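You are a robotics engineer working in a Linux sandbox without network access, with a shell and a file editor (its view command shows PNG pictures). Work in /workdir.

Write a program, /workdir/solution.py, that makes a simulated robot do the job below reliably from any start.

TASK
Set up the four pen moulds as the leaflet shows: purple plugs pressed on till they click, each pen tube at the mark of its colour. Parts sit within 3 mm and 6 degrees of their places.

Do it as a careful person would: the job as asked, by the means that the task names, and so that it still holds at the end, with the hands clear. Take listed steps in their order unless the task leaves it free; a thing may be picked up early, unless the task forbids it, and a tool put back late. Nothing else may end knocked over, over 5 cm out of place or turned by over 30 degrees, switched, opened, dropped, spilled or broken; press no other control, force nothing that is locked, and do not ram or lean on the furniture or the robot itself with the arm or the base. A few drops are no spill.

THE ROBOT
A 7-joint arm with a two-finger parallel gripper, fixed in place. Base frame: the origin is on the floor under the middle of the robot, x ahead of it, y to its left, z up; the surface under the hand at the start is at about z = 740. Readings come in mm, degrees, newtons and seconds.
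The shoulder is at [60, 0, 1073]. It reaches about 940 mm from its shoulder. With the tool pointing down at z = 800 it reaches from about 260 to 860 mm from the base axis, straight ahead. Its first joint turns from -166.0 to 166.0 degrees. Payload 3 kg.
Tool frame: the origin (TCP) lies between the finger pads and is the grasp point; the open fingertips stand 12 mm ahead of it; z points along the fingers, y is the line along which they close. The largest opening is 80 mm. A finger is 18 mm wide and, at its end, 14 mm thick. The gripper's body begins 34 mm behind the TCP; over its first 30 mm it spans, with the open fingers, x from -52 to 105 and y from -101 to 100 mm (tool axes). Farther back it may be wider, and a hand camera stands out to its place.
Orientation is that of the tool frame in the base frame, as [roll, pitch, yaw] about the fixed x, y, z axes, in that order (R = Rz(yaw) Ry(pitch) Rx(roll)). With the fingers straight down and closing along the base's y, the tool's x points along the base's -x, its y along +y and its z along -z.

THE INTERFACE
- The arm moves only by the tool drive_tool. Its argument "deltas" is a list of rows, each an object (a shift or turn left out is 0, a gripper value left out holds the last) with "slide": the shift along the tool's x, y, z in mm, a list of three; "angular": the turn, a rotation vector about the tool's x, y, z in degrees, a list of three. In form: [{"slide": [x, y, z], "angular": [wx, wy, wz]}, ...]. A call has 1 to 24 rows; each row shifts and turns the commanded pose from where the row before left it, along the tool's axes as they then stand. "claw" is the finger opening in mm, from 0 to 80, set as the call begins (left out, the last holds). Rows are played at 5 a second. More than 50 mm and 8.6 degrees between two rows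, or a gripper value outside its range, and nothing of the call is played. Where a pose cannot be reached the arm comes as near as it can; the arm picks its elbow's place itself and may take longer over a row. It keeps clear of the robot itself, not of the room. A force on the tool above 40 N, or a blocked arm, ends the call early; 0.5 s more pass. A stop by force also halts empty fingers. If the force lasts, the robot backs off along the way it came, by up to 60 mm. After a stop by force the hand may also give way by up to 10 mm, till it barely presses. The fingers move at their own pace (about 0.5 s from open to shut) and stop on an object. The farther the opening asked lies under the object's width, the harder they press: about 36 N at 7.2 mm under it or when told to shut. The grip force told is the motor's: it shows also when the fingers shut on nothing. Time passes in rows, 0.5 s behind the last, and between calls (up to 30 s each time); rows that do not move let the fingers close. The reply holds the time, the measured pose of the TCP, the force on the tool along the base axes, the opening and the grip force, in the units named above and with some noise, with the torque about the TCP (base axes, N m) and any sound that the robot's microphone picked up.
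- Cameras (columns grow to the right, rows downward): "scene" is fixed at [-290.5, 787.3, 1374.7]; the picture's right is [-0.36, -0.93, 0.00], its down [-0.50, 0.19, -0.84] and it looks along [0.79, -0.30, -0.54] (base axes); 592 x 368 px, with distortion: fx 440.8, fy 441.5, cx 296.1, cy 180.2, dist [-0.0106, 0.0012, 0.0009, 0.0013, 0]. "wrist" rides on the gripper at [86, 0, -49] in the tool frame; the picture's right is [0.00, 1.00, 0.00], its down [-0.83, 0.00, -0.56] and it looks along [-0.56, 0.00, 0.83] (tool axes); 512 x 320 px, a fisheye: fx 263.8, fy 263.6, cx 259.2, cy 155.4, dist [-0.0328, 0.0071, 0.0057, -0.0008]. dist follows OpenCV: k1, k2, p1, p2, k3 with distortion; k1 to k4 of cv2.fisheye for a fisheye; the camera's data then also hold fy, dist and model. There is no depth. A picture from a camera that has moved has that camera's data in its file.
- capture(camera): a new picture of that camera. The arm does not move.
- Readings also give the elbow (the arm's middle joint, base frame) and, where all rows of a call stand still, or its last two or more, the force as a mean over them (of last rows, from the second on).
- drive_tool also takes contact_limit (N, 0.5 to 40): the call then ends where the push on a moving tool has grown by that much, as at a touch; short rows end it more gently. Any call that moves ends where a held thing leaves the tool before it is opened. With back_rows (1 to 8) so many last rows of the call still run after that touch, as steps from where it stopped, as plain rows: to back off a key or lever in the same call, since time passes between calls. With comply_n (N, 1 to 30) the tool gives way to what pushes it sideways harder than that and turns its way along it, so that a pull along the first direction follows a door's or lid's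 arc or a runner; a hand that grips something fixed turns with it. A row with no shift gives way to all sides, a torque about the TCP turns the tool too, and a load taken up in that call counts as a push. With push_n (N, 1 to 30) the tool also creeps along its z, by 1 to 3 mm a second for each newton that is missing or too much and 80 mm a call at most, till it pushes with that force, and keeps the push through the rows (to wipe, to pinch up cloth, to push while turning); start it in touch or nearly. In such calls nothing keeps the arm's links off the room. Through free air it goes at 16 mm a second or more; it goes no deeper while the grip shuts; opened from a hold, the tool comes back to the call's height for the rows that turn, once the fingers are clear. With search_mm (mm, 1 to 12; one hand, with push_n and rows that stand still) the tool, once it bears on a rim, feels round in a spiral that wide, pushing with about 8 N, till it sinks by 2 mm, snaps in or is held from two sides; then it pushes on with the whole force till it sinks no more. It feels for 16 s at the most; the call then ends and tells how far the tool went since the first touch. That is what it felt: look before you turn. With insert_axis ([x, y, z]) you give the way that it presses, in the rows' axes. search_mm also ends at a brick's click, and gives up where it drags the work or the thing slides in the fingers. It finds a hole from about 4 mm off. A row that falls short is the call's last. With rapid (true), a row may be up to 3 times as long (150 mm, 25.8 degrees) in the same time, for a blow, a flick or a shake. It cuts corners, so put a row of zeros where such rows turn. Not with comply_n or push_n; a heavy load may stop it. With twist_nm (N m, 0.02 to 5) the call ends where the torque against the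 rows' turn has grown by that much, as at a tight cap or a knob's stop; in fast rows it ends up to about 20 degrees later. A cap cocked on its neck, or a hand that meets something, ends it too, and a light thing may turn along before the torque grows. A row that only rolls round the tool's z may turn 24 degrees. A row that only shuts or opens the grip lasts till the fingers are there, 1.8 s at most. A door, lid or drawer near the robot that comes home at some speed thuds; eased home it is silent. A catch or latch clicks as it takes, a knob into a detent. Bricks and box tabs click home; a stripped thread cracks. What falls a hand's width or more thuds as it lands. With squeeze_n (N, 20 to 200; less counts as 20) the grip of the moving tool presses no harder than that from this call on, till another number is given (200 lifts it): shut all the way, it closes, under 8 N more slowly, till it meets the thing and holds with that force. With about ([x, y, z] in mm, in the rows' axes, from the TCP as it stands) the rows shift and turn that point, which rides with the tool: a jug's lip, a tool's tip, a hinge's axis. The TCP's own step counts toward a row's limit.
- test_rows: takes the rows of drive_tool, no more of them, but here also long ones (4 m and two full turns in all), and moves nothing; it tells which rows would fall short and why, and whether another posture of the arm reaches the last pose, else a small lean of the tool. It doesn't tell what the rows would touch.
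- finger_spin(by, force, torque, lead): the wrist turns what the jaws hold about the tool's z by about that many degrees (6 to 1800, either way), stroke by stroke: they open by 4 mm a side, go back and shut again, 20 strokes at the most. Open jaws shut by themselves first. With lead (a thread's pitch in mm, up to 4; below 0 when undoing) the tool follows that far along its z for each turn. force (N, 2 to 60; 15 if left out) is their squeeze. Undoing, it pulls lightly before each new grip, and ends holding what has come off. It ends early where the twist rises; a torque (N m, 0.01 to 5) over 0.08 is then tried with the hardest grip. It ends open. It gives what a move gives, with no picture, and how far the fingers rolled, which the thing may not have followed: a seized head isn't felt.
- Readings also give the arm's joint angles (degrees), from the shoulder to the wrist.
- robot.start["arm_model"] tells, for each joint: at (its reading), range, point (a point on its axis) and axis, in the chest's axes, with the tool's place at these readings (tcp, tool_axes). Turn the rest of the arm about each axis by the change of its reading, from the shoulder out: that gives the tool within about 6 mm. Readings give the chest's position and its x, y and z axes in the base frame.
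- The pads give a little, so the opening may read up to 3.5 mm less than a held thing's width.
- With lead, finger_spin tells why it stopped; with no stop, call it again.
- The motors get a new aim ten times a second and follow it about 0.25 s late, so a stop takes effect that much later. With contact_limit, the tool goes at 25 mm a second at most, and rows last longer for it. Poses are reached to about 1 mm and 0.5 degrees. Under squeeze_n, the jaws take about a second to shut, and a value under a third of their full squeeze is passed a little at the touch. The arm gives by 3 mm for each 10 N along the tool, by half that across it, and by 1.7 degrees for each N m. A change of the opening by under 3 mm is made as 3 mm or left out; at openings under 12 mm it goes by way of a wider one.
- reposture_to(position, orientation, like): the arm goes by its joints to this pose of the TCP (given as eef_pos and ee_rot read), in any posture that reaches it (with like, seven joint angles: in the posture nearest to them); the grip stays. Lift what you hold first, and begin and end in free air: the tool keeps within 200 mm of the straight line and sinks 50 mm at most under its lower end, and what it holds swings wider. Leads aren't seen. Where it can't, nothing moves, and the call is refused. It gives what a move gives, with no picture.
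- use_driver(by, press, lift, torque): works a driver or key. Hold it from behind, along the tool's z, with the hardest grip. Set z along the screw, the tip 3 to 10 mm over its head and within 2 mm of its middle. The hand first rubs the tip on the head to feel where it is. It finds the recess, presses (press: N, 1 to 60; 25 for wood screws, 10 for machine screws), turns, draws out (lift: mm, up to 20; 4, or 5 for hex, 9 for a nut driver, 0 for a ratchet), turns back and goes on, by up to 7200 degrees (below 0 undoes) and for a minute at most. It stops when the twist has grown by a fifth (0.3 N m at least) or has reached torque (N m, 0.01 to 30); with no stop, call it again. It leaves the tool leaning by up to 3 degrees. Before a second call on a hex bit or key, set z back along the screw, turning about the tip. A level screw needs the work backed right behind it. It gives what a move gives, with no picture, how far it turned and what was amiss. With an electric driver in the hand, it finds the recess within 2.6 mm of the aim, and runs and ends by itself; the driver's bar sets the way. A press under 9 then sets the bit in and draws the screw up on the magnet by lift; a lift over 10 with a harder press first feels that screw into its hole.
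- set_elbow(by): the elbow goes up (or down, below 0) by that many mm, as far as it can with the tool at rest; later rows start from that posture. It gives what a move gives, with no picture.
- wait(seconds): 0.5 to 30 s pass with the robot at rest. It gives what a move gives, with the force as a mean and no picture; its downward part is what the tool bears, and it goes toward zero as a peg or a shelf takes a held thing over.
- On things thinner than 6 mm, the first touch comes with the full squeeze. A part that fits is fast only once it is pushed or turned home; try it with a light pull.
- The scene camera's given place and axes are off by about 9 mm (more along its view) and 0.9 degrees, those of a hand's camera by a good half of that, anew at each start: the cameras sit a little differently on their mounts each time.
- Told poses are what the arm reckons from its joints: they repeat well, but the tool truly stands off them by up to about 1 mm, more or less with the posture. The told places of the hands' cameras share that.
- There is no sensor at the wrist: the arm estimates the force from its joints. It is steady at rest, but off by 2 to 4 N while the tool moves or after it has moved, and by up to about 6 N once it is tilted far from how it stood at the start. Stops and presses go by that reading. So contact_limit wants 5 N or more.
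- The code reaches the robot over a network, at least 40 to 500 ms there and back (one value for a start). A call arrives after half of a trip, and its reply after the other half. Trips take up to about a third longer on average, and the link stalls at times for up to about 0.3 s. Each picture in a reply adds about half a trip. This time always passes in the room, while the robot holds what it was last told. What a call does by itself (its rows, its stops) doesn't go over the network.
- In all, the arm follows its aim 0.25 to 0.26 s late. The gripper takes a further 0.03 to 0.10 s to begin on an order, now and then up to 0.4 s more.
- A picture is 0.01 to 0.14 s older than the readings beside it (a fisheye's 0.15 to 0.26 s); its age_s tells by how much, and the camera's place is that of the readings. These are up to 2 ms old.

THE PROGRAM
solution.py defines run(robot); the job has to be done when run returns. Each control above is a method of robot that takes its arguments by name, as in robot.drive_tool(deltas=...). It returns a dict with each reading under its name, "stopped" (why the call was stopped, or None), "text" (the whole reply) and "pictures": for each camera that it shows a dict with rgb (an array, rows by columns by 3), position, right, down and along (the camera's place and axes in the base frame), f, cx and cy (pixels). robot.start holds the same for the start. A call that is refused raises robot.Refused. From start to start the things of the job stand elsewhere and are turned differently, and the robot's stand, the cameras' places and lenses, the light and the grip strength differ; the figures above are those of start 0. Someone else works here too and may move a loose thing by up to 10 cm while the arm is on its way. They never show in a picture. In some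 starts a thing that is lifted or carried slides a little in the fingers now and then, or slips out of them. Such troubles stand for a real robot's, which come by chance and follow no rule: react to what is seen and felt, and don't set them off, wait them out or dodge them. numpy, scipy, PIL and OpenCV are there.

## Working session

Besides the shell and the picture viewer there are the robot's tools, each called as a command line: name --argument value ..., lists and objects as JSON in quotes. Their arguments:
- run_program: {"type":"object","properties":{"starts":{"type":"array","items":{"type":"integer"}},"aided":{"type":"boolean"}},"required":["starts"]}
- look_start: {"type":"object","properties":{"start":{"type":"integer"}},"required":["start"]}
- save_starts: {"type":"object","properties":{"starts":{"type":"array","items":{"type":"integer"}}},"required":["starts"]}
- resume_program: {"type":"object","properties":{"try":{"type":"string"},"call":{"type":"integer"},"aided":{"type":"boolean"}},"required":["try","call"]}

Start 0 reads:
time_s: 0.0
eef_pos: [514.1, 99.2, 1014.9]
ee_rot: [-180.0, 0.0, -180.0]
wrist_force: [0.0, 0.0, 0.0]
ft_torque: [0.0, 0.0, 0.0]
finger_gap: 80.0
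grasp_force: 0.0
joint angles: [12.2, -10.1, 0.2, 138.9, 0.0, 51.1, 12.3]
elbow: [85.3, 6.1, 1399.1]
chest position: [-0.2, -0.0, 1072.8]
chest axes: [[1.0, 0.0, 0.0], [0.0, 1.0, 0.0], [0.0, 0.0, 1.0]]
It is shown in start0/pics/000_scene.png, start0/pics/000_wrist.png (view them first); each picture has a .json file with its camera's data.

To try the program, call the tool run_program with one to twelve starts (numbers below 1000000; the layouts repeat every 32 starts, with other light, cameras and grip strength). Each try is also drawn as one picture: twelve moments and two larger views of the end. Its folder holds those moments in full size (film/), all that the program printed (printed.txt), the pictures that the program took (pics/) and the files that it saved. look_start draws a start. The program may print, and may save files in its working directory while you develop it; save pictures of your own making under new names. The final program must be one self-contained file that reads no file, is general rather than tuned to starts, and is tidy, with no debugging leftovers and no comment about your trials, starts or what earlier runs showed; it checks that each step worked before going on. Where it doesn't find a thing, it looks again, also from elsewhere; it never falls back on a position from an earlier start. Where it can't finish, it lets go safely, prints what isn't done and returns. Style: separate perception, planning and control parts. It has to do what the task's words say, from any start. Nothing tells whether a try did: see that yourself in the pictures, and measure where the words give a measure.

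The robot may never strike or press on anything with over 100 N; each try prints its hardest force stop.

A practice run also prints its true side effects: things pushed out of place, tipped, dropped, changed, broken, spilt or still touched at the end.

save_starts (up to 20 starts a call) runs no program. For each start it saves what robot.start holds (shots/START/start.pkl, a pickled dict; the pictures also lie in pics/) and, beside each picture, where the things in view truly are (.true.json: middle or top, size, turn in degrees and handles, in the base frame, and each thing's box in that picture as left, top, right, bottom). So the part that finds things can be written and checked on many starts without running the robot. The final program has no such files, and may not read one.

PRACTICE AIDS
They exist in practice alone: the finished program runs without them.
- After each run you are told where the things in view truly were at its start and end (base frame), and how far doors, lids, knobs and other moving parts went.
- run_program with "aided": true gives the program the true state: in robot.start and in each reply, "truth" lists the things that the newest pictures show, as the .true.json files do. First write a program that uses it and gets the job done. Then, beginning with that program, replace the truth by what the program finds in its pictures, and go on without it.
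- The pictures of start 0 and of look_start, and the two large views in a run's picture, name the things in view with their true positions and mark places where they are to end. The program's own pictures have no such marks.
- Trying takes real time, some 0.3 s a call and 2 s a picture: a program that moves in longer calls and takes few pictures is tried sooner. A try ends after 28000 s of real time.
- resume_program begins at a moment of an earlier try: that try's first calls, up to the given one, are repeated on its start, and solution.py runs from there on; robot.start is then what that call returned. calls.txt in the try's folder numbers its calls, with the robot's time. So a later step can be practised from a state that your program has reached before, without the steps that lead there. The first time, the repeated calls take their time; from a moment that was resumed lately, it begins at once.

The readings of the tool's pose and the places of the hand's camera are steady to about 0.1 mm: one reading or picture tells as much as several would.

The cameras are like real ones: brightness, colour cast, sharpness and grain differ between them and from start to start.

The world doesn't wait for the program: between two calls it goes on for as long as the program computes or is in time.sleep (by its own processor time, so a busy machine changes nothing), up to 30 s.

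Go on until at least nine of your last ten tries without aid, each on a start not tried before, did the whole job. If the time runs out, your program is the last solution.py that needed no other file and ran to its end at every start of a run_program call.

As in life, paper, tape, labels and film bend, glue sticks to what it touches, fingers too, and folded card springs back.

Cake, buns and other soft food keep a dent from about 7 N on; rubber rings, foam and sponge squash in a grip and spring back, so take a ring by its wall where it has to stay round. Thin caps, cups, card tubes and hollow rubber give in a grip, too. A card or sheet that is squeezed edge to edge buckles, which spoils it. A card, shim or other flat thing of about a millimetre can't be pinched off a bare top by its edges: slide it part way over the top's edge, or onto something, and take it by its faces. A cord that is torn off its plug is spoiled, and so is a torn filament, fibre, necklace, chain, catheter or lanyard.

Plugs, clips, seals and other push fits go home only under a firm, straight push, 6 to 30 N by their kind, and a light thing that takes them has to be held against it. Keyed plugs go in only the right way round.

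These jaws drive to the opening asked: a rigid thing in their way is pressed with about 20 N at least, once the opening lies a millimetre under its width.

```bash
cd /workdir; ls -laR . | head -50; cat start0/pics/*.json; nproc; free -g; python3 -c "import cv2, scipy, numpy; print(cv2.__version__, scipy.__version__, numpy.__version__)"
```

```text
.:
total 16
drwxr-xr-x  4 agent agent 4096 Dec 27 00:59 .
drwxr-xr-x 22 root  root  4096 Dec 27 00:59 ..
drwxr-xr-x  2 agent agent 4096 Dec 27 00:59 pics
drwxr-xr-x  3 agent agent 4096 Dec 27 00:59 start0

./pics:
total 8
drwxr-xr-x 2 agent agent 4096 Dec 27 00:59 .
drwxr-xr-x 4 agent agent 4096 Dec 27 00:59 ..

./start0:
total 12
drwxr-xr-x 3 agent agent 4096 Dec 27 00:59 .
drwxr-xr-x 4 agent agent 4096 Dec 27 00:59 ..
drwxr-xr-x 2 agent agent 4096 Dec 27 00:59 pics

./start0/pics:
total 552
drwxr-xr-x 2 agent agent   4096 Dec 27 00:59 .
drwxr-xr-x 3 agent agent   4096 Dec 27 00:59 ..
-rw-r--r-- 1 agent agent    275 Jan  1  1970 000_scene.json
-rw-r--r-- 1 agent agent 338846 Jan  1  1970 000_scene.png
-rw-r--r-- 1 agent agent    270 Jan  1  1970 000_wrist.json
-rw-r--r-- 1 agent agent 206123 Jan  1  1970 000_wrist.png
{"position": [-290.5, 787.3, 1374.7], "right": [-0.3574, -0.934, 0.0], "down": [-0.5041, 0.1929, -0.8418], "along": [0.7862, -0.3009, -0.5397], "f": 440.8, "cx": 296.1, "cy": 180.2, "fy": 441.5, "dist": [-0.0106, 0.0012, 0.0009, 0.0013, 0], "model": "radial", "age_s": 0.089}{"position": [428.1, 99.2, 1063.6], "right": [-0.0001, 1.0, 0.0017], "down": [0.8265, -0.0009, 0.5629], "along": [0.5629, 0.0015, -0.8265], "f": 263.8, "cx": 259.2, "cy": 155.4, "fy": 263.6, "dist": [-0.0328, 0.0071, 0.0057, -0.0008], "model": "fisheye", "age_s": 0.204}2
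               total        used        free      shared  buff/cache   available
Mem:               3           0           3           0           0           3
Swap:              0           0           0
4.12.0 1.16.1 2.3.5
```

View /workdir/start0/pics/000_scene.png

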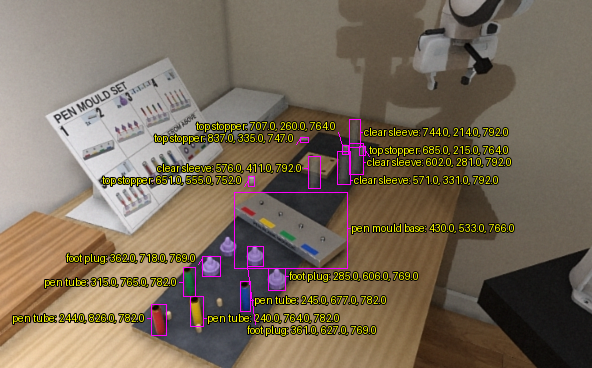

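View /workdir/start0/pics/000_wrist.png

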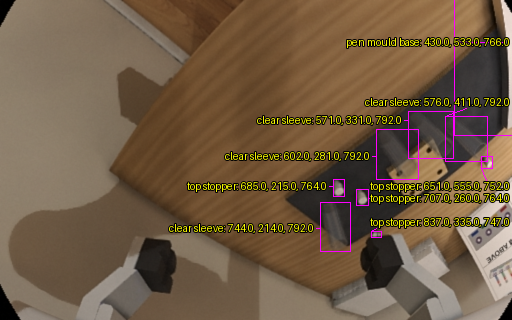

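save_starts --starts '[0,1,2,3,4,5,6,7,8,9,10,11,12,13,14,15]'

```text
shots/0: start.pkl, pics/000_scene.true.json, pics/000_wrist.true.json
shots/1: start.pkl, pics/000_scene.true.json, pics/000_wrist.true.json
shots/2: start.pkl, pics/000_scene.true.json, pics/000_wrist.true.json
shots/3: start.pkl, pics/000_scene.true.json, pics/000_wrist.true.json
shots/4: start.pkl, pics/000_scene.true.json, pics/000_wrist.true.json
shots/5: start.pkl, pics/000_scene.true.json, pics/000_wrist.true.json
shots/6: start.pkl, pics/000_scene.true.json, pics/000_wrist.true.json
shots/7: start.pkl, pics/000_scene.true.json, pics/000_wrist.true.json
shots/8: start.pkl, pics/000_scene.true.json, pics/000_wrist.true.json
shots/9: start.pkl, pics/000_scene.true.json, pics/000_wrist.true.json
shots/10: start.pkl, pics/000_scene.true.json, pics/000_wrist.true.json
shots/11: start.pkl, pics/000_scene.true.json, pics/000_wrist.true.json
shots/12: start.pkl, pics/000_scene.true.json, pics/000_wrist.true.json
shots/13: start.pkl, pics/000_scene.true.json, pics/000_wrist.true.json
shots/14: start.pkl, pics/000_scene.true.json, pics/000_wrist.true.json
shots/15: start.pkl, pics/000_scene.true.json, pics/000_wrist.true.json
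```

look_start --start 1

```text
time_s: 0.0
eef_pos: [480.8, 19.4, 1064.4]
ee_rot: [180.0, 0.0, 180.0]
wrist_force: [0.0, 0.0, 0.0]
ft_torque: [0.0, 0.0, 0.0]
finger_gap: 79.9
grasp_force: 0.2
joint angles: [2.2, -21.4, 0.4, 142.3, 0.2, 59.1, 2.5]
elbow: [21.0, -1.0, 1396.9]
chest position: [0.1, -0.1, 1073.0]
chest axes: [[1.0, 0.0, 0.0], [0.0, 1.0, 0.0], [0.0, 0.0, 1.0]]
pictures: runs/002_start1/pics/000_scene.png, runs/002_start1/pics/000_wrist.png
```

```bash
cd /workdir; ls -R shots/0 runs; cat shots/0/pics/000_scene.true.json; echo; cat shots/0/pics/000_wrist.true.json; python3 -c "
import pickle
d=pickle.load(open('shots/0/start.pkl','rb'))
for k,v in d.items():
    if k=='pictures':
        for c,p in v.items(): print(c,{a:(b if a!='rgb' else b.shape) for a,b in p.items()})
    else: print(k,v)
"
```

```text
runs:
002_start1

runs/002_start1:
pics

runs/002_start1/pics:
000_scene.json
000_scene.png
000_wrist.json
000_wrist.png

shots/0:
pics
start.pkl

shots/0/pics:
000_scene.json
000_scene.png
000_scene.true.json
000_wrist.json
000_wrist.png
000_wrist.true.json
{"time_s": 0.0, "things": [{"name": "pen mould base", "centre": [430.0, 533.0, 766.0], "size": [260.0, 90.0, 30.0], "yaw": -153.0, "tilt": 1, "foot_top_z": [749.0, 783.0], "box": [234, 192, 347, 268]}, {"name": "pen tube", "centre": [244.0, 826.0, 782.0], "size": [16.0, 16.0, 60.0], "yaw": -105.0, "tilt": 0, "foot_top_z": [752.0, 812.0], "box": [151, 304, 166, 335]}, {"name": "top stopper", "centre": [837.0, 335.0, 747.0], "size": [15.0, 15.0, 25.0], "yaw": -41.0, "tilt": 91, "foot_top_z": [737.0, 758.0], "box": [300, 137, 308, 142]}, {"name": "clear sleeve", "centre": [576.0, 411.0, 792.0], "size": [30.0, 30.0, 80.0], "yaw": 139.0, "tilt": 0, "foot_top_z": [752.0, 832.0], "box": [308, 156, 320, 188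]}, {"name": "pen tube", "centre": [240.0, 764.0, 782.0], "size": [16.0, 16.0, 60.0], "yaw": -28.0, "tilt": 0, "foot_top_z": [752.0, 812.0], "box": [190, 296, 203, 326]}, {"name": "top stopper", "centre": [685.0, 215.0, 764.0], "size": [15.0, 15.0, 25.0], "yaw": -111.0, "tilt": 0, "foot_top_z": [752.0, 777.0], "box": [359, 146, 365, 155]}, {"name": "clear sleeve", "centre": [602.0, 281.0, 792.0], "size": [30.0, 30.0, 80.0], "yaw": -143.0, "tilt": 0, "foot_top_z": [752.0, 832.0], "box": [349, 143, 363, 174]}, {"name": "pen tube", "centre": [315.0, 765.0, 782.0], "size": [16.0, 16.0, 60.0], "yaw": -45.0, "tilt": 0, "foot_top_z": [752.0, 812.0], "box": [183, 267, 195, 296]}, {"name": "top stopper", "centre": [651.0, 555.0, 752.0], "size": [15.0, 15.0, 25.0], "yaw": -103.0, "tilt": 0, "foot_top_z": [740.0, 765.0], "box": [248, 176, 254, 186]}, {"name": "clear sleeve", "centre": [571.0, 331.0, 792.0], "size": [30.0, 30.0, 80.0], "yaw": -50.0, "tilt": 0, "foot_top_z": [752.0, 832.0], "box": [337, 151, 350, 184]}, {"name": "pen tube", "centre": [245.0, 677.0, 782.0], "size": [16.0, 16.0, 60.0], "yaw": -33.0, "tilt": 0, "foot_top_z": [752.0, 812.0], "box": [240, 281, 250, 311]}, {"name": "top stopper", "centre": [707.0, 260.0, 764.0], "size": [15.0, 15.0, 25.0], "yaw": -119.0, "tilt": 0, "foot_top_z": [752.0, 777.0], "box": [342, 145, 348, 154]}, {"name": "clear sleeve", "centre": [744.0, 214.0, 792.0], "size": [30.0, 30.0, 80.0], "yaw": -43.0, "tilt": 0, "foot_top_z": [752.0, 832.0], "box": [349, 119, 360, 147]}, {"name": "foot plug", "centre": [285.0, 606.0, 769.0], "size": [34.0, 34.0, 34.0], "yaw": -20.0, "tilt": 0, "foot_top_z": [752.0, 786.0], "box": [268, 268, 285, 290]}, {"name": "foot plug", "centre": [361.0, 627.0, 769.0], "size": [34.0, 34.0, 34.0], "yaw": 45.0, "tilt":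 0, "foot_top_z": [752.0, 786.0], "box": [247, 246, 263, 266]}, {"name": "foot plug", "centre": [362.0, 718.0, 769.0], "size": [34.0, 34.0, 34.0], "yaw": 45.0, "tilt": 0, "foot_top_z": [752.0, 786.0], "box": [202, 256, 220, 276]}]}
{"time_s": 0.0, "things": [{"name": "pen mould base", "centre": [430.0, 533.0, 766.0], "size": [260.0, 90.0, 30.0], "yaw": -153.0, "tilt": 1, "foot_top_z": [749.0, 783.0], "box": [454, -55, 552, 135]}, {"name": "pen tube", "centre": [244.0, 826.0, 782.0], "size": [16.0, 16.0, 60.0], "yaw": -105.0, "tilt": 0, "foot_top_z": [752.0, 812.0]}, {"name": "top stopper", "centre": [837.0, 335.0, 747.0], "size": [15.0, 15.0, 25.0], "yaw": -41.0, "tilt": 91, "foot_top_z": [737.0, 758.0], "box": [371, 231, 381, 237]}, {"name": "clear sleeve", "centre": [576.0, 411.0, 792.0], "size": [30.0, 30.0, 80.0], "yaw": 139.0, "tilt": 0, "foot_top_z": [752.0, 832.0], "box": [445, 116, 487, 161]}, {"name": "pen tube", "centre": [240.0, 764.0, 782.0], "size": [16.0, 16.0, 60.0], "yaw": -28.0, "tilt": 0, "foot_top_z": [752.0, 812.0]}, {"name": "top stopper", "centre": [685.0, 215.0, 764.0], "size": [15.0, 15.0, 25.0], "yaw": -111.0, "tilt": 0, "foot_top_z": [752.0, 777.0], "box": [333, 179, 344, 196]}, {"name": "clear sleeve", "centre": [602.0, 281.0, 792.0], "size": [30.0, 30.0, 80.0], "yaw": -143.0, "tilt": 0, "foot_top_z": [752.0, 832.0], "box": [376, 129, 418, 179]}, {"name": "pen tube", "centre": [315.0, 765.0, 782.0], "size": [16.0, 16.0, 60.0], "yaw": -45.0, "tilt": 0, "foot_top_z": [752.0, 812.0]}, {"name": "top stopper", "centre": [651.0, 555.0, 752.0], "size": [15.0, 15.0, 25.0], "yaw": -103.0, "tilt": 0, "foot_top_z": [740.0, 765.0], "box": [481, 156, 492, 168]}, {"name": "clear sleeve", "centre": [571.0, 331.0, 792.0], "size": [30.0, 30.0, 80.0], "yaw": -50.0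, "tilt": 0, "foot_top_z": [752.0, 832.0], "box": [408, 111, 453, 158]}, {"name": "pen tube", "centre": [245.0, 677.0, 782.0], "size": [16.0, 16.0, 60.0], "yaw": -33.0, "tilt": 0, "foot_top_z": [752.0, 812.0]}, {"name": "top stopper", "centre": [707.0, 260.0, 764.0], "size": [15.0, 15.0, 25.0], "yaw": -119.0, "tilt": 0, "foot_top_z": [752.0, 777.0], "box": [356, 189, 368, 205]}, {"name": "clear sleeve", "centre": [744.0, 214.0, 792.0], "size": [30.0, 30.0, 80.0], "yaw": -43.0, "tilt": 0, "foot_top_z": [752.0, 832.0], "box": [320, 202, 350, 251]}, {"name": "foot plug", "centre": [285.0, 606.0, 769.0], "size": [34.0, 34.0, 34.0], "yaw": -20.0, "tilt": 0, "foot_top_z": [752.0, 786.0]}, {"name": "foot plug", "centre": [361.0, 627.0, 769.0], "size": [34.0, 34.0, 34.0], "yaw": 45.0, "tilt": 0, "foot_top_z": [752.0, 786.0]}, {"name": "foot plug", "centre": [362.0, 718.0, 769.0], "size": [34.0, 34.0, 34.0], "yaw": 45.0, "tilt": 0, "foot_top_z": [752.0, 786.0]}]}stopped None
text time_s: 0.0
eef_pos: [514.1, 99.2, 1014.9]
ee_rot: [-180.0, 0.0, -180.0]
wrist_force: [0.0, 0.0, 0.0]
ft_torque: [0.0, 0.0, 0.0]
finger_gap: 80.0
grasp_force: 0.0
joint angles: [12.2, -10.1, 0.2, 138.9, 0.0, 51.1, 12.3]
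elbow: [85.3, 6.1, 1399.1]
chest position: [-0.2, -0.0, 1072.8]
chest axes: [[1.0, 0.0, 0.0], [0.0, 1.0, 0.0], [0.0, 0.0, 1.0]]
time_s 0.0
eef_pos [514.1, 99.2, 1014.9]
ee_rot [-180.0, 0.0, -180.0]
wrist_force [0.0, 0.0, 0.0]
ft_torque [0.0, 0.0, 0.0]
finger_gap 80.0
grasp_force 0.0
joint angles [12.2, -10.1, 0.2, 138.9, 0.0, 51.1, 12.3]
elbow [85.3, 6.1, 1399.1]
chest position [-0.2, -0.0, 1072.8]
chest axes [[1.0, 0.0, 0.0], [0.0, 1.0, 0.0], [0.0, 0.0, 1.0]]
scene {'position': array([-290.5,  787.3, 1374.7]), 'right': array([-0.3574, -0.934 ,  0.    ]), 'down': array([-0.5041,  0.1929, -0.8418]), 'along': array([ 0.7862, -0.3009, -0.5397]), 'f': 440.8, 'cx': 296.1, 'cy': 180.2, 'fy': 441.5, 'dist': array([-0.0106,  0.0012,  0.0009,  0.0013,  0.    ]), 'model': 'radial', 'age_s': 0.089, 'rgb': (368, 592, 3)}
wrist {'position': array([ 428.1,   99.2, 1063.6]), 'right': array([-1.0e-04,  1.0e+00,  1.7e-03]), 'down': array([ 0.8265, -0.0009,  0.5629]), 'along': array([ 0.5629,  0.0015, -0.8265]), 'f': 263.8, 'cx': 259.2, 'cy': 155.4, 'fy': 263.6, 'dist': array([-0.0328,  0.0071,  0.0057, -0.0008]), 'model': 'fisheye', 'age_s': 0.204, 'rgb': (320, 512, 3)}
arm_model {'at': [12.16, -10.08, 0.16, 138.92, 0.03, 51.14, 12.31], 'range': [[-164.0, 164.0], [-99.0, 99.0], [-164.0, 164.0], [6.0, 174.0], [-164.0, 164.0], [-33.0, 179.0], [-209.0, 119.0]], 'point': [[60.0, 0.0, 0.0], [60.0, 0.0, 0.0], [5.9, -11.6, 311.1], [85.3, 5.7, 325.6], [428.1, 80.4, 148.9], [428.1, 80.4, 148.9], [514.1, 99.2, 42.0]], 'axis': [[0.0, 0.0, 1.0], [-0.2107, 0.9776, 0.0], [-0.171, -0.0369, 0.9846], [-0.2133, 0.977, -0.0005], [0.761, 0.1658, -0.6273], [-0.213, 0.9771, -0.0001], [0.0002, -0.0001, -1.0]], 'slides': [False, False, False, False, False, False, False], 'tcp': [514.1, 99.2, -58.0], 'tool_axes':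 [[-1.0, 0.0003, -0.0002], [0.0003, 1.0, -0.0001], [0.0002, -0.0001, -1.0]]}
```

View /workdir/runs/002_start1/pics/000_scene.png

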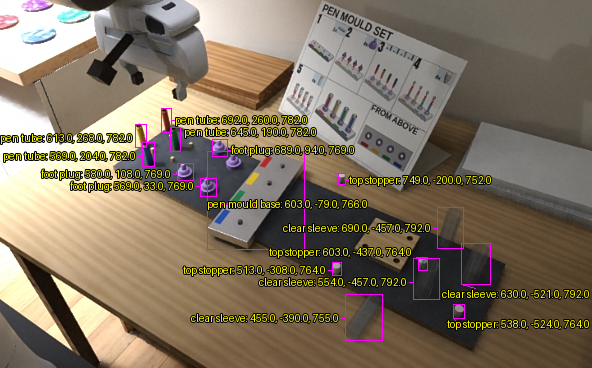

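```bash
cd /workdir; mkdir -p v; cat > mont.py <<'E'
import sys,cv2,numpy as np
def mont(files,out,cols=2,s=1.5):
    ims=[cv2.resize(cv2.imread(f),None,fx=s,fy=s,interpolation=cv2.INTER_CUBIC) for f in files]
    h=max(i.shape[0] for i in ims);w=max(i.shape[1] for i in ims)
    rows=(len(ims)+cols-1)//cols
    M=np.zeros((rows*h,cols*w,3),np.uint8)
    for k,i in enumerate(ims):
        cv2.putText(i,files[k][-34:],(5,15),0,0.5,(0,255,0),1)
        M[k//cols*h:k//cols*h+i.shape[0],k%cols*w:k%cols*w+i.shape[1]]=i
    cv2.imwrite(out,M)
if __name__=='__main__':
    mont(sys.argv[4:],sys.argv[1],int(sys.argv[2]),float(sys.argv[3]))
E
python3 mont.py v/a.png 3 1.1 shots/{0,1,2,3,4,5,6,7,8}/pics/000_scene.png; python3 mont.py v/b.png 1 3 shots/1/pics/000_scene.png
```

```text
(no output)
```

View /workdir/v/a.png

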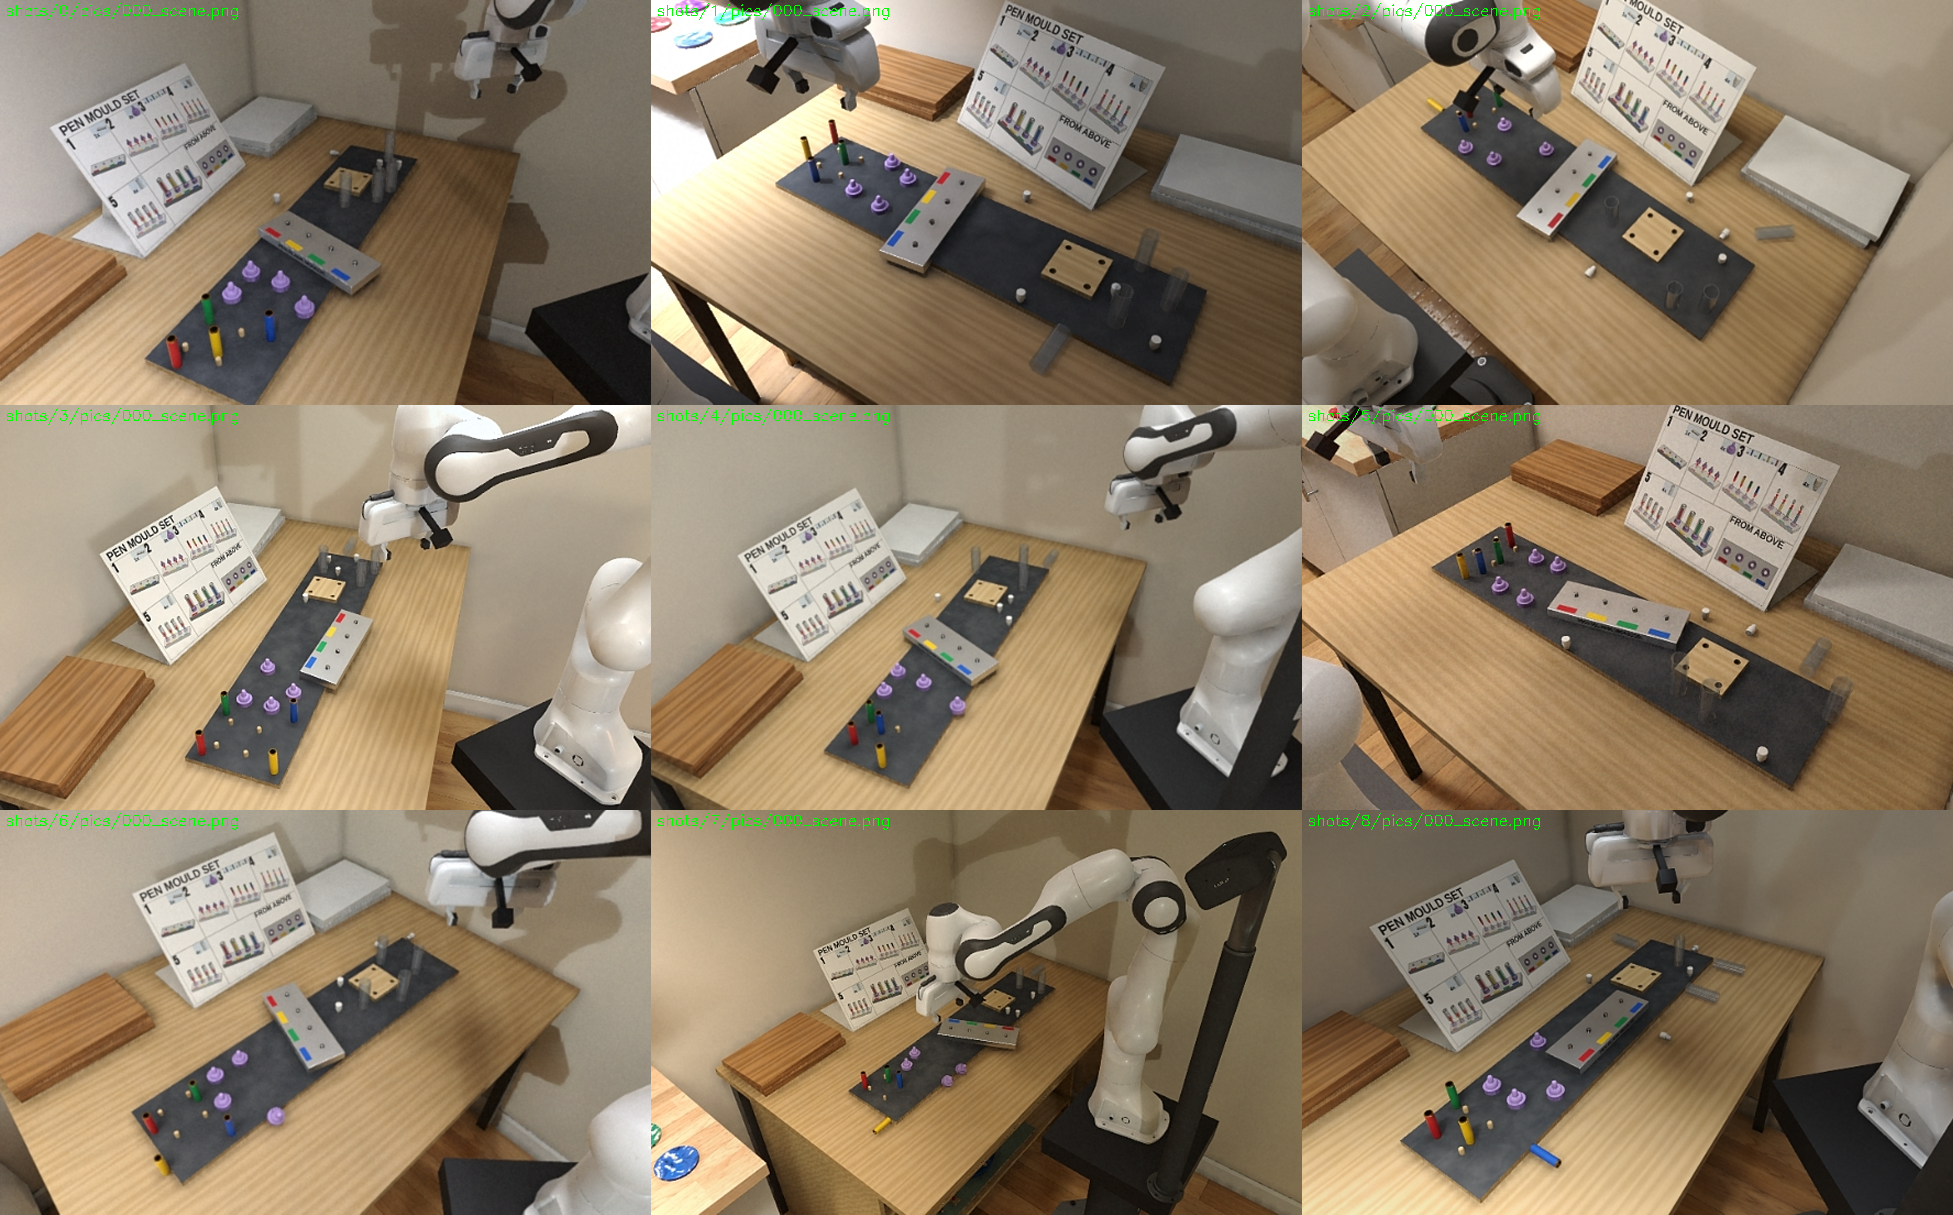

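View /workdir/v/b.png

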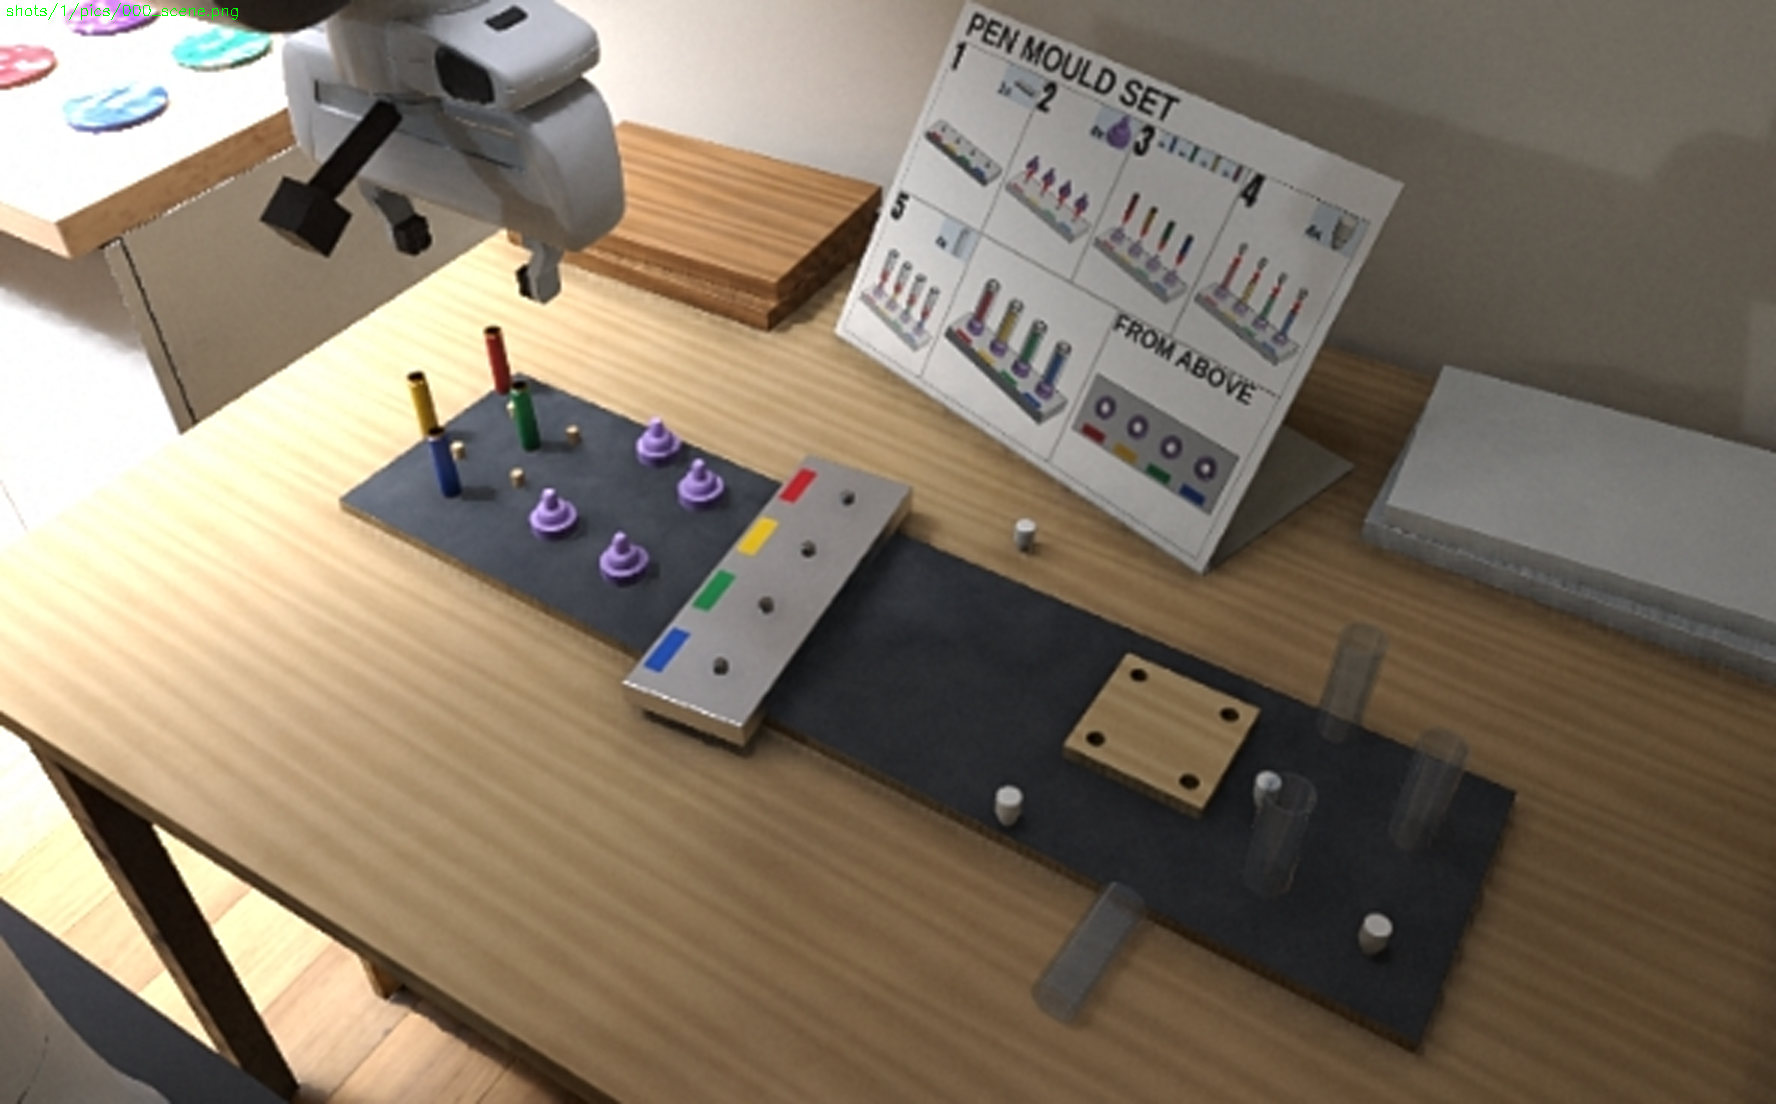

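save_starts --starts '[16,17,18,19,20,21,22,23,24,25,26,27,28,29,30,31]'

```text
shots/16: start.pkl, pics/000_scene.true.json, pics/000_wrist.true.json
shots/17: start.pkl, pics/000_scene.true.json, pics/000_wrist.true.json
shots/18: start.pkl, pics/000_scene.true.json, pics/000_wrist.true.json
shots/19: start.pkl, pics/000_scene.true.json, pics/000_wrist.true.json
shots/20: start.pkl, pics/000_scene.true.json, pics/000_wrist.true.json
shots/21: start.pkl, pics/000_scene.true.json, pics/000_wrist.true.json
shots/22: start.pkl, pics/000_scene.true.json, pics/000_wrist.true.json
shots/23: start.pkl, pics/000_scene.true.json, pics/000_wrist.true.json
shots/24: start.pkl, pics/000_scene.true.json, pics/000_wrist.true.json
shots/25: start.pkl, pics/000_scene.true.json, pics/000_wrist.true.json
shots/26: start.pkl, pics/000_scene.true.json, pics/000_wrist.true.json
shots/27: start.pkl, pics/000_scene.true.json, pics/000_wrist.true.json
shots/28: start.pkl, pics/000_scene.true.json, pics/000_wrist.true.json
shots/29: start.pkl, pics/000_scene.true.json, pics/000_wrist.true.json
shots/30: start.pkl, pics/000_scene.true.json, pics/000_wrist.true.json
shots/31: start.pkl, pics/000_scene.true.json, pics/000_wrist.true.json
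```

```bash
cd /workdir; cat > tab.py <<'E'
import json,pickle,numpy as np
for s in range(32):
    try: T=json.load(open(f'shots/{s}/pics/000_scene.true.json'))['things']
    except Exception as e: print(s,e); continue
    d=pickle.load(open(f'shots/{s}/start.pkl','rb'))
    b=[t for t in T if t['name']=='pen mould base']
    print(s,'n',len(T),'eef',d['eef_pos'],'cam',d['pictures']['scene']['position'],'base',[(x['centre'],x['yaw'],x['tilt']) for x in b], 'chest', d['chest position'])
    for t in T:
        if t['name']!='pen mould base' and (t['tilt']>2 or t['foot_top_z'][0]<750 or t['foot_top_z'][0]>754):
            print('     ',t['name'],t['centre'],'yaw',t['yaw'],'tilt',t['tilt'],t['foot_top_z'], 'r=%.0f'%np.hypot(*t['centre'][:2]))
E
python3 tab.py
```

```text
0 n 16 eef [514.1, 99.2, 1014.9] cam [-290.5  787.3 1374.7] base [([430.0, 533.0, 766.0], -153.0, 1)] chest [-0.2, -0.0, 1072.8]
      top stopper [837.0, 335.0, 747.0] yaw -41.0 tilt 91 [737.0, 758.0] r=902
      top stopper [651.0, 555.0, 752.0] yaw -103.0 tilt 0 [740.0, 765.0] r=855
1 n 16 eef [480.8, 19.4, 1064.4] cam [   5.4 -527.3 1468.3] base [([603.0, -79.0, 766.0], -174.0, 1)] chest [0.1, -0.1, 1073.0]
      clear sleeve [455.0, -390.0, 755.0] yaw -95.0 tilt 90 [740.0, 770.0] r=599
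      top stopper [749.0, -200.0, 752.0] yaw -173.0 tilt 0 [740.0, 765.0] r=775
2 n 16 eef [503.6, 8.4, 1048.6] cam [ 138.7 -523.8 1678. ] base [([555.0, -35.0, 765.0], 6.0, 0)] chest [-0.1, -0.0, 1072.9]
      top stopper [679.0, -372.0, 747.0] yaw 84.0 tilt 91 [737.0, 758.0] r=774
      pen tube [530.0, 408.0, 748.0] yaw 179.0 tilt 90 [736.0, 759.0] r=669
      top stopper [706.0, -260.0, 752.0] yaw 27.0 tilt 0 [740.0, 765.0] r=752
      top stopper [432.0, -206.0, 748.0] yaw 91.0 tilt 91 [738.0, 757.0] r=479
      clear sleeve [746.0, -455.0, 755.0] yaw -136.0 tilt 90 [734.0, 775.0] r=874
3 n 16 eef [362.7, 243.1, 1103.9] cam [-349.   802.6 1616. ] base [([516.0, 293.0, 766.0], 129.0, 4)] chest [0.2, -0.1, 1073.0]
      clear sleeve [937.0, 16.0, 754.0] yaw -135.0 tilt 90 [736.0, 772.0] r=937
4 n 16 eef [425.3, 0.3, 1047.4] cam [-511.2  744.9 1624. ] base [([466.0, 474.0, 767.0], -156.0, 0)] chest [0.0, 0.2, 1073.0]
      clear sleeve [770.0, 47.0, 754.0] yaw -135.0 tilt 90 [736.0, 772.0] r=771
      top stopper [692.0, 437.0, 752.0] yaw -104.0 tilt 0 [740.0, 765.0] r=818
5 n 16 eef [419.2, 244.0, 1086.7] cam [  62.5 -468.4 1451.9] base [([629.0, 2.0, 767.0], -73.0, 0)] chest [0.0, 0.1, 1073.1]
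      top stopper [761.0, -215.0, 747.0] yaw 83.0 tilt 91 [739.0, 756.0] r=791
      top stopper [737.0, -127.0, 752.0] yaw 86.0 tilt 0 [740.0, 765.0] r=748
      clear sleeve [761.0, -340.0, 754.0] yaw 91.0 tilt 90 [736.0, 772.0] r=833
6 n 16 eef [440.9, 177.9, 1088.0] cam [-229.6  419.  1555.2] base [([471.0, 509.0, 766.0], -150.0, 1)] chest [0.0, -0.2, 1073.1]
      top stopper [790.0, 311.0, 747.0] yaw 136.0 tilt 91 [737.0, 758.0] r=849
      pen tube [115.0, 733.0, 770.0] yaw -176.0 tilt 0 [740.0, 800.0] r=742
      top stopper [834.0, 219.0, 747.0] yaw 52.0 tilt 91 [737.0, 758.0] r=862
      foot plug [228.0, 537.0, 763.0] yaw -56.0 tilt 30 [738.0, 788.0] r=583
7 n 16 eef [448.6, 252.3, 1061.2] cam [-322.4 1094.9 1873.4] base [([559.0, -12.0, 766.0], 26.0, 1)] chest [-0.1, 0.0, 1073.2]
      pen tube [531.0, 458.0, 748.0] yaw 2.0 tilt 90 [738.0, 757.0] r=701
      clear sleeve [627.0, -471.0, 755.0] yaw 0.0 tilt 90 [738.0, 772.0] r=784
      top stopper [743.0, -139.0, 752.0] yaw 127.0 tilt 0 [740.0, 765.0] r=756
      clear sleeve [747.0, -201.0, 755.0] yaw 93.0 tilt 90 [737.0, 772.0] r=774
      foot plug [492.0, 219.0, 763.0] yaw -153.0 tilt 33 [736.0, 789.0] r=539
      foot plug [493.0, 152.0, 764.0] yaw -88.0 tilt 33 [740.0, 788.0] r=516
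8 n 16 eef [304.0, 429.8, 1084.8] cam [-399.2  611.6 1398.2] base [([370.0, 522.0, 767.0], -45.0, 0)] chest [0.1, 0.2, 1073.0]
      top stopper [330.0, 385.0, 747.0] yaw 134.0 tilt 91 [739.0, 756.0] r=507
      clear sleeve [458.0, 259.0, 755.0] yaw -45.0 tilt 90 [739.0, 771.0] r=526
      top stopper [584.0, 519.0, 752.0] yaw -81.0 tilt 0 [740.0, 765.0] r=781
      clear sleeve [754.0, 390.0, 755.0] yaw 131.0 tilt 90 [736.0, 774.0] r=849
      pen tube [81.0, 663.0, 748.0] yaw -46.0 tilt 90 [738.0, 757.0] r=668
      top stopper [679.0, 206.0, 747.0] yaw 50.0 tilt 91 [739.0, 756.0] r=710
      clear sleeve [557.0, 151.0, 754.0] yaw 138.0 tilt 90 [736.0, 772.0] r=577
9 n 16 eef [452.0, -134.2, 1073.8] cam [ 101.4  344.4 1430.7] base [([568.0, -176.0, 766.0], -11.0, 1)] chest [-0.2, -0.1, 1073.2]
      top stopper [661.0, -478.0, 752.0] yaw 141.0 tilt 0 [740.0, 765.0] r=816
10 n 16 eef [445.4, 333.7, 1089.9] cam [ 291.2 -568.  1718.2] base [([582.0, 381.0, 767.0], -45.0, 0)] chest [0.1, 0.2, 1073.0]
      top stopper [533.0, 294.0, 747.0] yaw -44.0 tilt 91 [737.0, 758.0] r=609
      pen tube [307.0, 744.0, 748.0] yaw -141.0 tilt 90 [738.0, 758.0] r=805
      clear sleeve [880.0, 329.0, 754.0] yaw 135.0 tilt 90 [736.0, 772.0] r=939
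      clear sleeve [632.0, 136.0, 755.0] yaw 136.0 tilt 90 [738.0, 772.0] r=646
11 n 16 eef [421.4, 314.3, 1060.3] cam [-511.8  730.7 1737.7] base [([391.0, 434.0, 765.0], -150.0, 1)] chest [0.1, -0.0, 1073.0]
      clear sleeve [427.0, 293.0, 755.0] yaw -46.0 tilt 90 [736.0, 774.0] r=518
      pen tube [168.0, 742.0, 748.0] yaw -138.0 tilt 90 [738.0, 757.0] r=761
      top stopper [650.0, 136.0, 752.0] yaw -47.0 tilt 0 [740.0, 765.0] r=664
      clear sleeve [661.0, 51.0, 755.0] yaw -46.0 tilt 90 [736.0, 773.0] r=663
12 n 16 eef [435.0, 29.0, 1072.6] cam [ -57.7  313.3 1654.1] base [([453.0, 408.0, 766.0], -142.0, 1)] chest [-0.1, 0.0, 1072.8]
      top stopper [722.0, 38.0, 747.0] yaw 128.0 tilt 91 [739.0, 756.0] r=723
      clear sleeve [530.0, 170.0, 755.0] yaw -44.0 tilt 90 [734.0, 776.0] r=557
      top stopper [611.0, 481.0, 752.0] yaw 97.0 tilt 0 [740.0, 765.0] r=778
      clear sleeve [667.0, 48.0, 755.0] yaw 132.0 tilt 90 [734.0, 776.0] r=669
      foot plug [301.0, 467.0, 763.0] yaw -48.0 tilt 33 [739.0, 788.0] r=556
13 n 16 eef [309.2, 373.8, 1100.7] cam [-344.2  528.8 1426. ] base [([553.0, 412.0, 766.0], -132.0, 1)] chest [0.1, -0.1, 1072.8]
      top stopper [801.0, 300.0, 747.0] yaw -38.0 tilt 91 [739.0, 756.0] r=855
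      clear sleeve [673.0, 60.0, 754.0] yaw -10.0 tilt 90 [736.0, 772.0] r=676
      top stopper [347.0, 428.0, 752.0] yaw -93.0 tilt 0 [740.0, 765.0] r=551
      top stopper [539.0, 563.0, 747.0] yaw -50.0 tilt 91 [739.0, 756.0] r=779
      foot plug [256.0, 507.0, 763.0] yaw -86.0 tilt 26 [737.0, 789.0] r=568
14 n 16 eef [367.6, -144.2, 1083.6] cam [-310.2  261.7 1436.3] base [([579.0, 338.0, 766.0], 40.0, 1)] chest [0.0, 0.1, 1072.9]
      pen tube [315.0, 733.0, 748.0] yaw 44.0 tilt 90 [739.0, 757.0] r=798
      clear sleeve [708.0, 88.0, 755.0] yaw 132.0 tilt 90 [736.0, 774.0] r=713
15 n 16 eef [373.5, 209.0, 1097.5] cam [ -91.2  693.9 1434.8] base [([553.0, 385.0, 767.0], 87.0, 0)] chest [0.0, -0.1, 1072.9]
      clear sleeve [880.0, 255.0, 755.0] yaw 137.0 tilt 90 [738.0, 772.0] r=916
16 n 16 eef [426.1, -250.2, 1020.0] cam [ 302.7  688.4 1362.5] base [([543.0, -54.0, 766.0], 175.0, 1)] chest [0.3, 0.1, 1073.1]
      clear sleeve [756.0, -361.0, 754.0] yaw -90.0 tilt 90 [736.0, 772.0] r=838
      clear sleeve [455.0, -340.0, 755.0] yaw -90.0 tilt 90 [734.0, 776.0] r=568
      foot plug [464.0, 204.0, 751.0] yaw 74.0 tilt 120 [726.0, 777.0] r=507
17 n 16 eef [259.6, -391.8, 1037.3] cam [  56.4  456.2 1450.5] base [([625.0, -118.0, 766.0], -159.0, 1)] chest [0.0, 0.1, 1072.8]
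      top stopper [795.0, -311.0, 752.0] yaw 50.0 tilt 0 [740.0, 765.0] r=854
      clear sleeve [555.0, -558.0, 754.0] yaw 162.0 tilt 90 [736.0, 772.0] r=787
18 n 16 eef [465.0, -142.1, 1048.5] cam [ -35.6  358.7 1606.9] base [([644.0, 388.0, 766.0], 38.0, 1)] chest [0.0, -0.0, 1073.2]
      top stopper [423.0, 358.0, 748.0] yaw -57.0 tilt 91 [738.0, 757.0] r=554
19 n 16 eef [549.6, 20.9, 1070.6] cam [-197.4  504.6 1362. ] base [([520.0, 297.0, 767.0], -27.0, 0)] chest [-0.1, 0.0, 1072.9]
      top stopper [852.0, 44.0, 747.0] yaw -131.0 tilt 91 [737.0, 758.0] r=853
      clear sleeve [889.0, 32.0, 755.0] yaw 37.0 tilt 90 [739.0, 771.0] r=890
      top stopper [617.0, 144.0, 747.0] yaw 138.0 tilt 91 [737.0, 758.0] r=634
      top stopper [694.0, 428.0, 752.0] yaw 70.0 tilt 0 [740.0, 765.0] r=815
      foot plug [306.0, 427.0, 752.0] yaw -90.0 tilt 120 [723.0, 780.0] r=525
20 n 16 eef [357.8, 430.2, 1029.9] cam [ 443.   273.9 1834.7] base [([555.0, 396.0, 766.0], 50.0, 1)] chest [0.0, 0.2, 1073.0]
      pen tube [144.0, 719.0, 748.0] yaw -128.0 tilt 90 [738.0, 757.0] r=733
21 n 16 eef [475.7, 23.0, 1101.6] cam [ -30.5  479.2 1537.9] base [([531.0, 8.0, 767.0], -90.0, 0)] chest [0.1, 0.1, 1073.1]
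      pen tube [560.0, 458.0, 748.0] yaw 178.0 tilt 90 [736.0, 759.0] r=723
      clear sleeve [569.0, -463.0, 755.0] yaw 177.0 tilt 90 [735.0, 775.0] r=734
      top stopper [672.0, -38.0, 752.0] yaw -64.0 tilt 0 [740.0, 765.0] r=673
      top stopper [651.0, -464.0, 747.0] yaw -4.0 tilt 91 [739.0, 756.0] r=799
22 n 16 eef [177.9, -336.9, 1100.4] cam [ 205.9 -593.2 1722.2] base [([594.0, -271.0, 767.0], -146.0, 0)] chest [0.0, 0.2, 1073.1]
      top stopper [504.0, -518.0, 752.0] yaw -74.0 tilt 0 [740.0, 765.0] r=723
      clear sleeve [454.0, -493.0, 755.0] yaw -85.0 tilt 90 [738.0, 772.0] r=670
      pen tube [533.0, 284.0, 748.0] yaw 0.0 tilt 90 [738.0, 757.0] r=604
      clear sleeve [458.0, -565.0, 755.0] yaw -89.0 tilt 90 [735.0, 775.0] r=727
23 n 16 eef [311.1, -269.8, 1020.0] cam [  79.9  544.8 1402.8] base [([517.0, -107.0, 765.0], 168.0, 1)] chest [-0.2, -0.2, 1073.1]
      pen tube [529.0, 308.0, 748.0] yaw 1.0 tilt 90 [736.0, 759.0] r=612
      top stopper [743.0, -354.0, 752.0] yaw 153.0 tilt 0 [740.0, 765.0] r=823
      clear sleeve [440.0, -394.0, 754.0] yaw 85.0 tilt 90 [733.0, 775.0] r=591
      pen tube [475.0, 204.0, 748.0] yaw 90.0 tilt 90 [736.0, 759.0] r=517
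24 n 16 eef [343.6, -342.3, 1097.5] cam [  54.5  406.6 1538.7] base [([545.0, -55.0, 767.0], 89.0, 0)] chest [-0.1, -0.2, 1073.1]
      pen tube [654.0, 387.0, 770.0] yaw 105.0 tilt 0 [740.0, 800.0] r=760
      foot plug [444.0, 201.0, 752.0] yaw -171.0 tilt 120 [724.0, 780.0] r=487
25 n 16 eef [375.6, 172.4, 1067.7] cam [ 189.4 -385.1 1592.4] base [([655.0, 80.0, 766.0], 3.0, 1)] chest [0.0, -0.2, 1073.1]
26 n 16 eef [379.0, -399.5, 1035.1] cam [  88.   625.1 1377. ] base [([522.0, -12.0, 765.0], 174.0, 1)] chest [-0.1, 0.0, 1073.0]
      pen tube [656.0, 360.0, 748.0] yaw 1.0 tilt 90 [738.0, 757.0] r=748
      clear sleeve [459.0, -298.0, 755.0] yaw -88.0 tilt 90 [736.0, 774.0] r=547
      top stopper [746.0, -304.0, 752.0] yaw 55.0 tilt 0 [740.0, 765.0] r=806
      foot plug [463.0, 88.0, 752.0] yaw -141.0 tilt 120 [724.0, 779.0] r=471
27 n 16 eef [400.4, -141.0, 1037.8] cam [ 661.3 -268.4 1672.6] base [([600.0, 293.0, 767.0], -46.0, 0)] chest [-0.1, -0.2, 1072.9]
      top stopper [497.0, 257.0, 747.0] yaw -48.0 tilt 91 [737.0, 758.0] r=560
      pen tube [276.0, 606.0, 748.0] yaw -137.0 tilt 90 [738.0, 757.0] r=666
      top stopper [595.0, 159.0, 748.0] yaw 116.0 tilt 91 [737.0, 758.0] r=616
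      clear sleeve [785.0, -69.0, 755.0] yaw 136.0 tilt 90 [736.0, 774.0] r=788
      clear sleeve [908.0, 235.0, 754.0] yaw -46.0 tilt 90 [736.0, 772.0] r=938
28 n 16 eef [407.8, -262.2, 1024.9] cam [  47.8  434.2 1495.5] base [([561.0, -28.0, 766.0], -15.0, 1)] chest [-0.0, -0.1, 1073.2]
      top stopper [755.0, -334.0, 747.0] yaw -97.0 tilt 91 [739.0, 756.0] r=826
      top stopper [640.0, -261.0, 765.0] yaw -9.0 tilt 7 [751.0, 778.0] r=691
29 n 16 eef [418.1, -79.6, 1034.1] cam [ 215.   621.1 1421.7] base [([520.0, -10.0, 765.0], -123.0, 3)] chest [0.1, -0.1, 1073.0]
      clear sleeve [564.0, -521.0, 755.0] yaw -179.0 tilt 90 [735.0, 774.0] r=768
      top stopper [453.0, -311.0, 747.0] yaw -83.0 tilt 91 [737.0, 758.0] r=549
30 n 16 eef [199.8, 377.9, 1105.1] cam [ 261.5  -21.4 2067.9] base [([470.0, 314.0, 765.0], 24.0, 4)] chest [-0.0, 0.0, 1073.1]
      pen tube [255.0, 489.0, 748.0] yaw -44.0 tilt 90 [736.0, 759.0] r=551
      top stopper [677.0, 38.0, 747.0] yaw 134.0 tilt 91 [739.0, 756.0] r=678
31 n 16 eef [457.4, 36.9, 1018.0] cam [ 239.9  754.7 1458.9] base [([581.0, 8.0, 767.0], -90.0, 0)] chest [0.0, -0.1, 1073.2]
      pen tube [661.0, 458.0, 748.0] yaw 0.0 tilt 90 [738.0, 757.0] r=804
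      top stopper [512.0, -421.0, 752.0] yaw 165.0 tilt 0 [740.0, 765.0] r=663
      pen tube [549.0, 437.0, 770.0] yaw -60.0 tilt 0 [740.0, 800.0] r=702
      clear sleeve [747.0, -151.0, 754.0] yaw 94.0 tilt 90 [736.0, 772.0] r=762
      top stopper [497.0, -69.0, 752.0] yaw -8.0 tilt 0 [740.0, 765.0] r=502
      clear sleeve [760.0, -342.0, 755.0] yaw 90.0 tilt 90 [736.0, 774.0] r=833
```

```bash
cd /workdir; python3 mont.py v/a.png 3 1.1 shots/{9,10,11,12,13,14,15,16,17,18,19,20}/pics/000_scene.png; python3 mont.py v/b.png 3 1.1 shots/{21,22,23,24,25,26,27,28,29,30,31}/pics/000_scene.png
```

```text
(no output)
```

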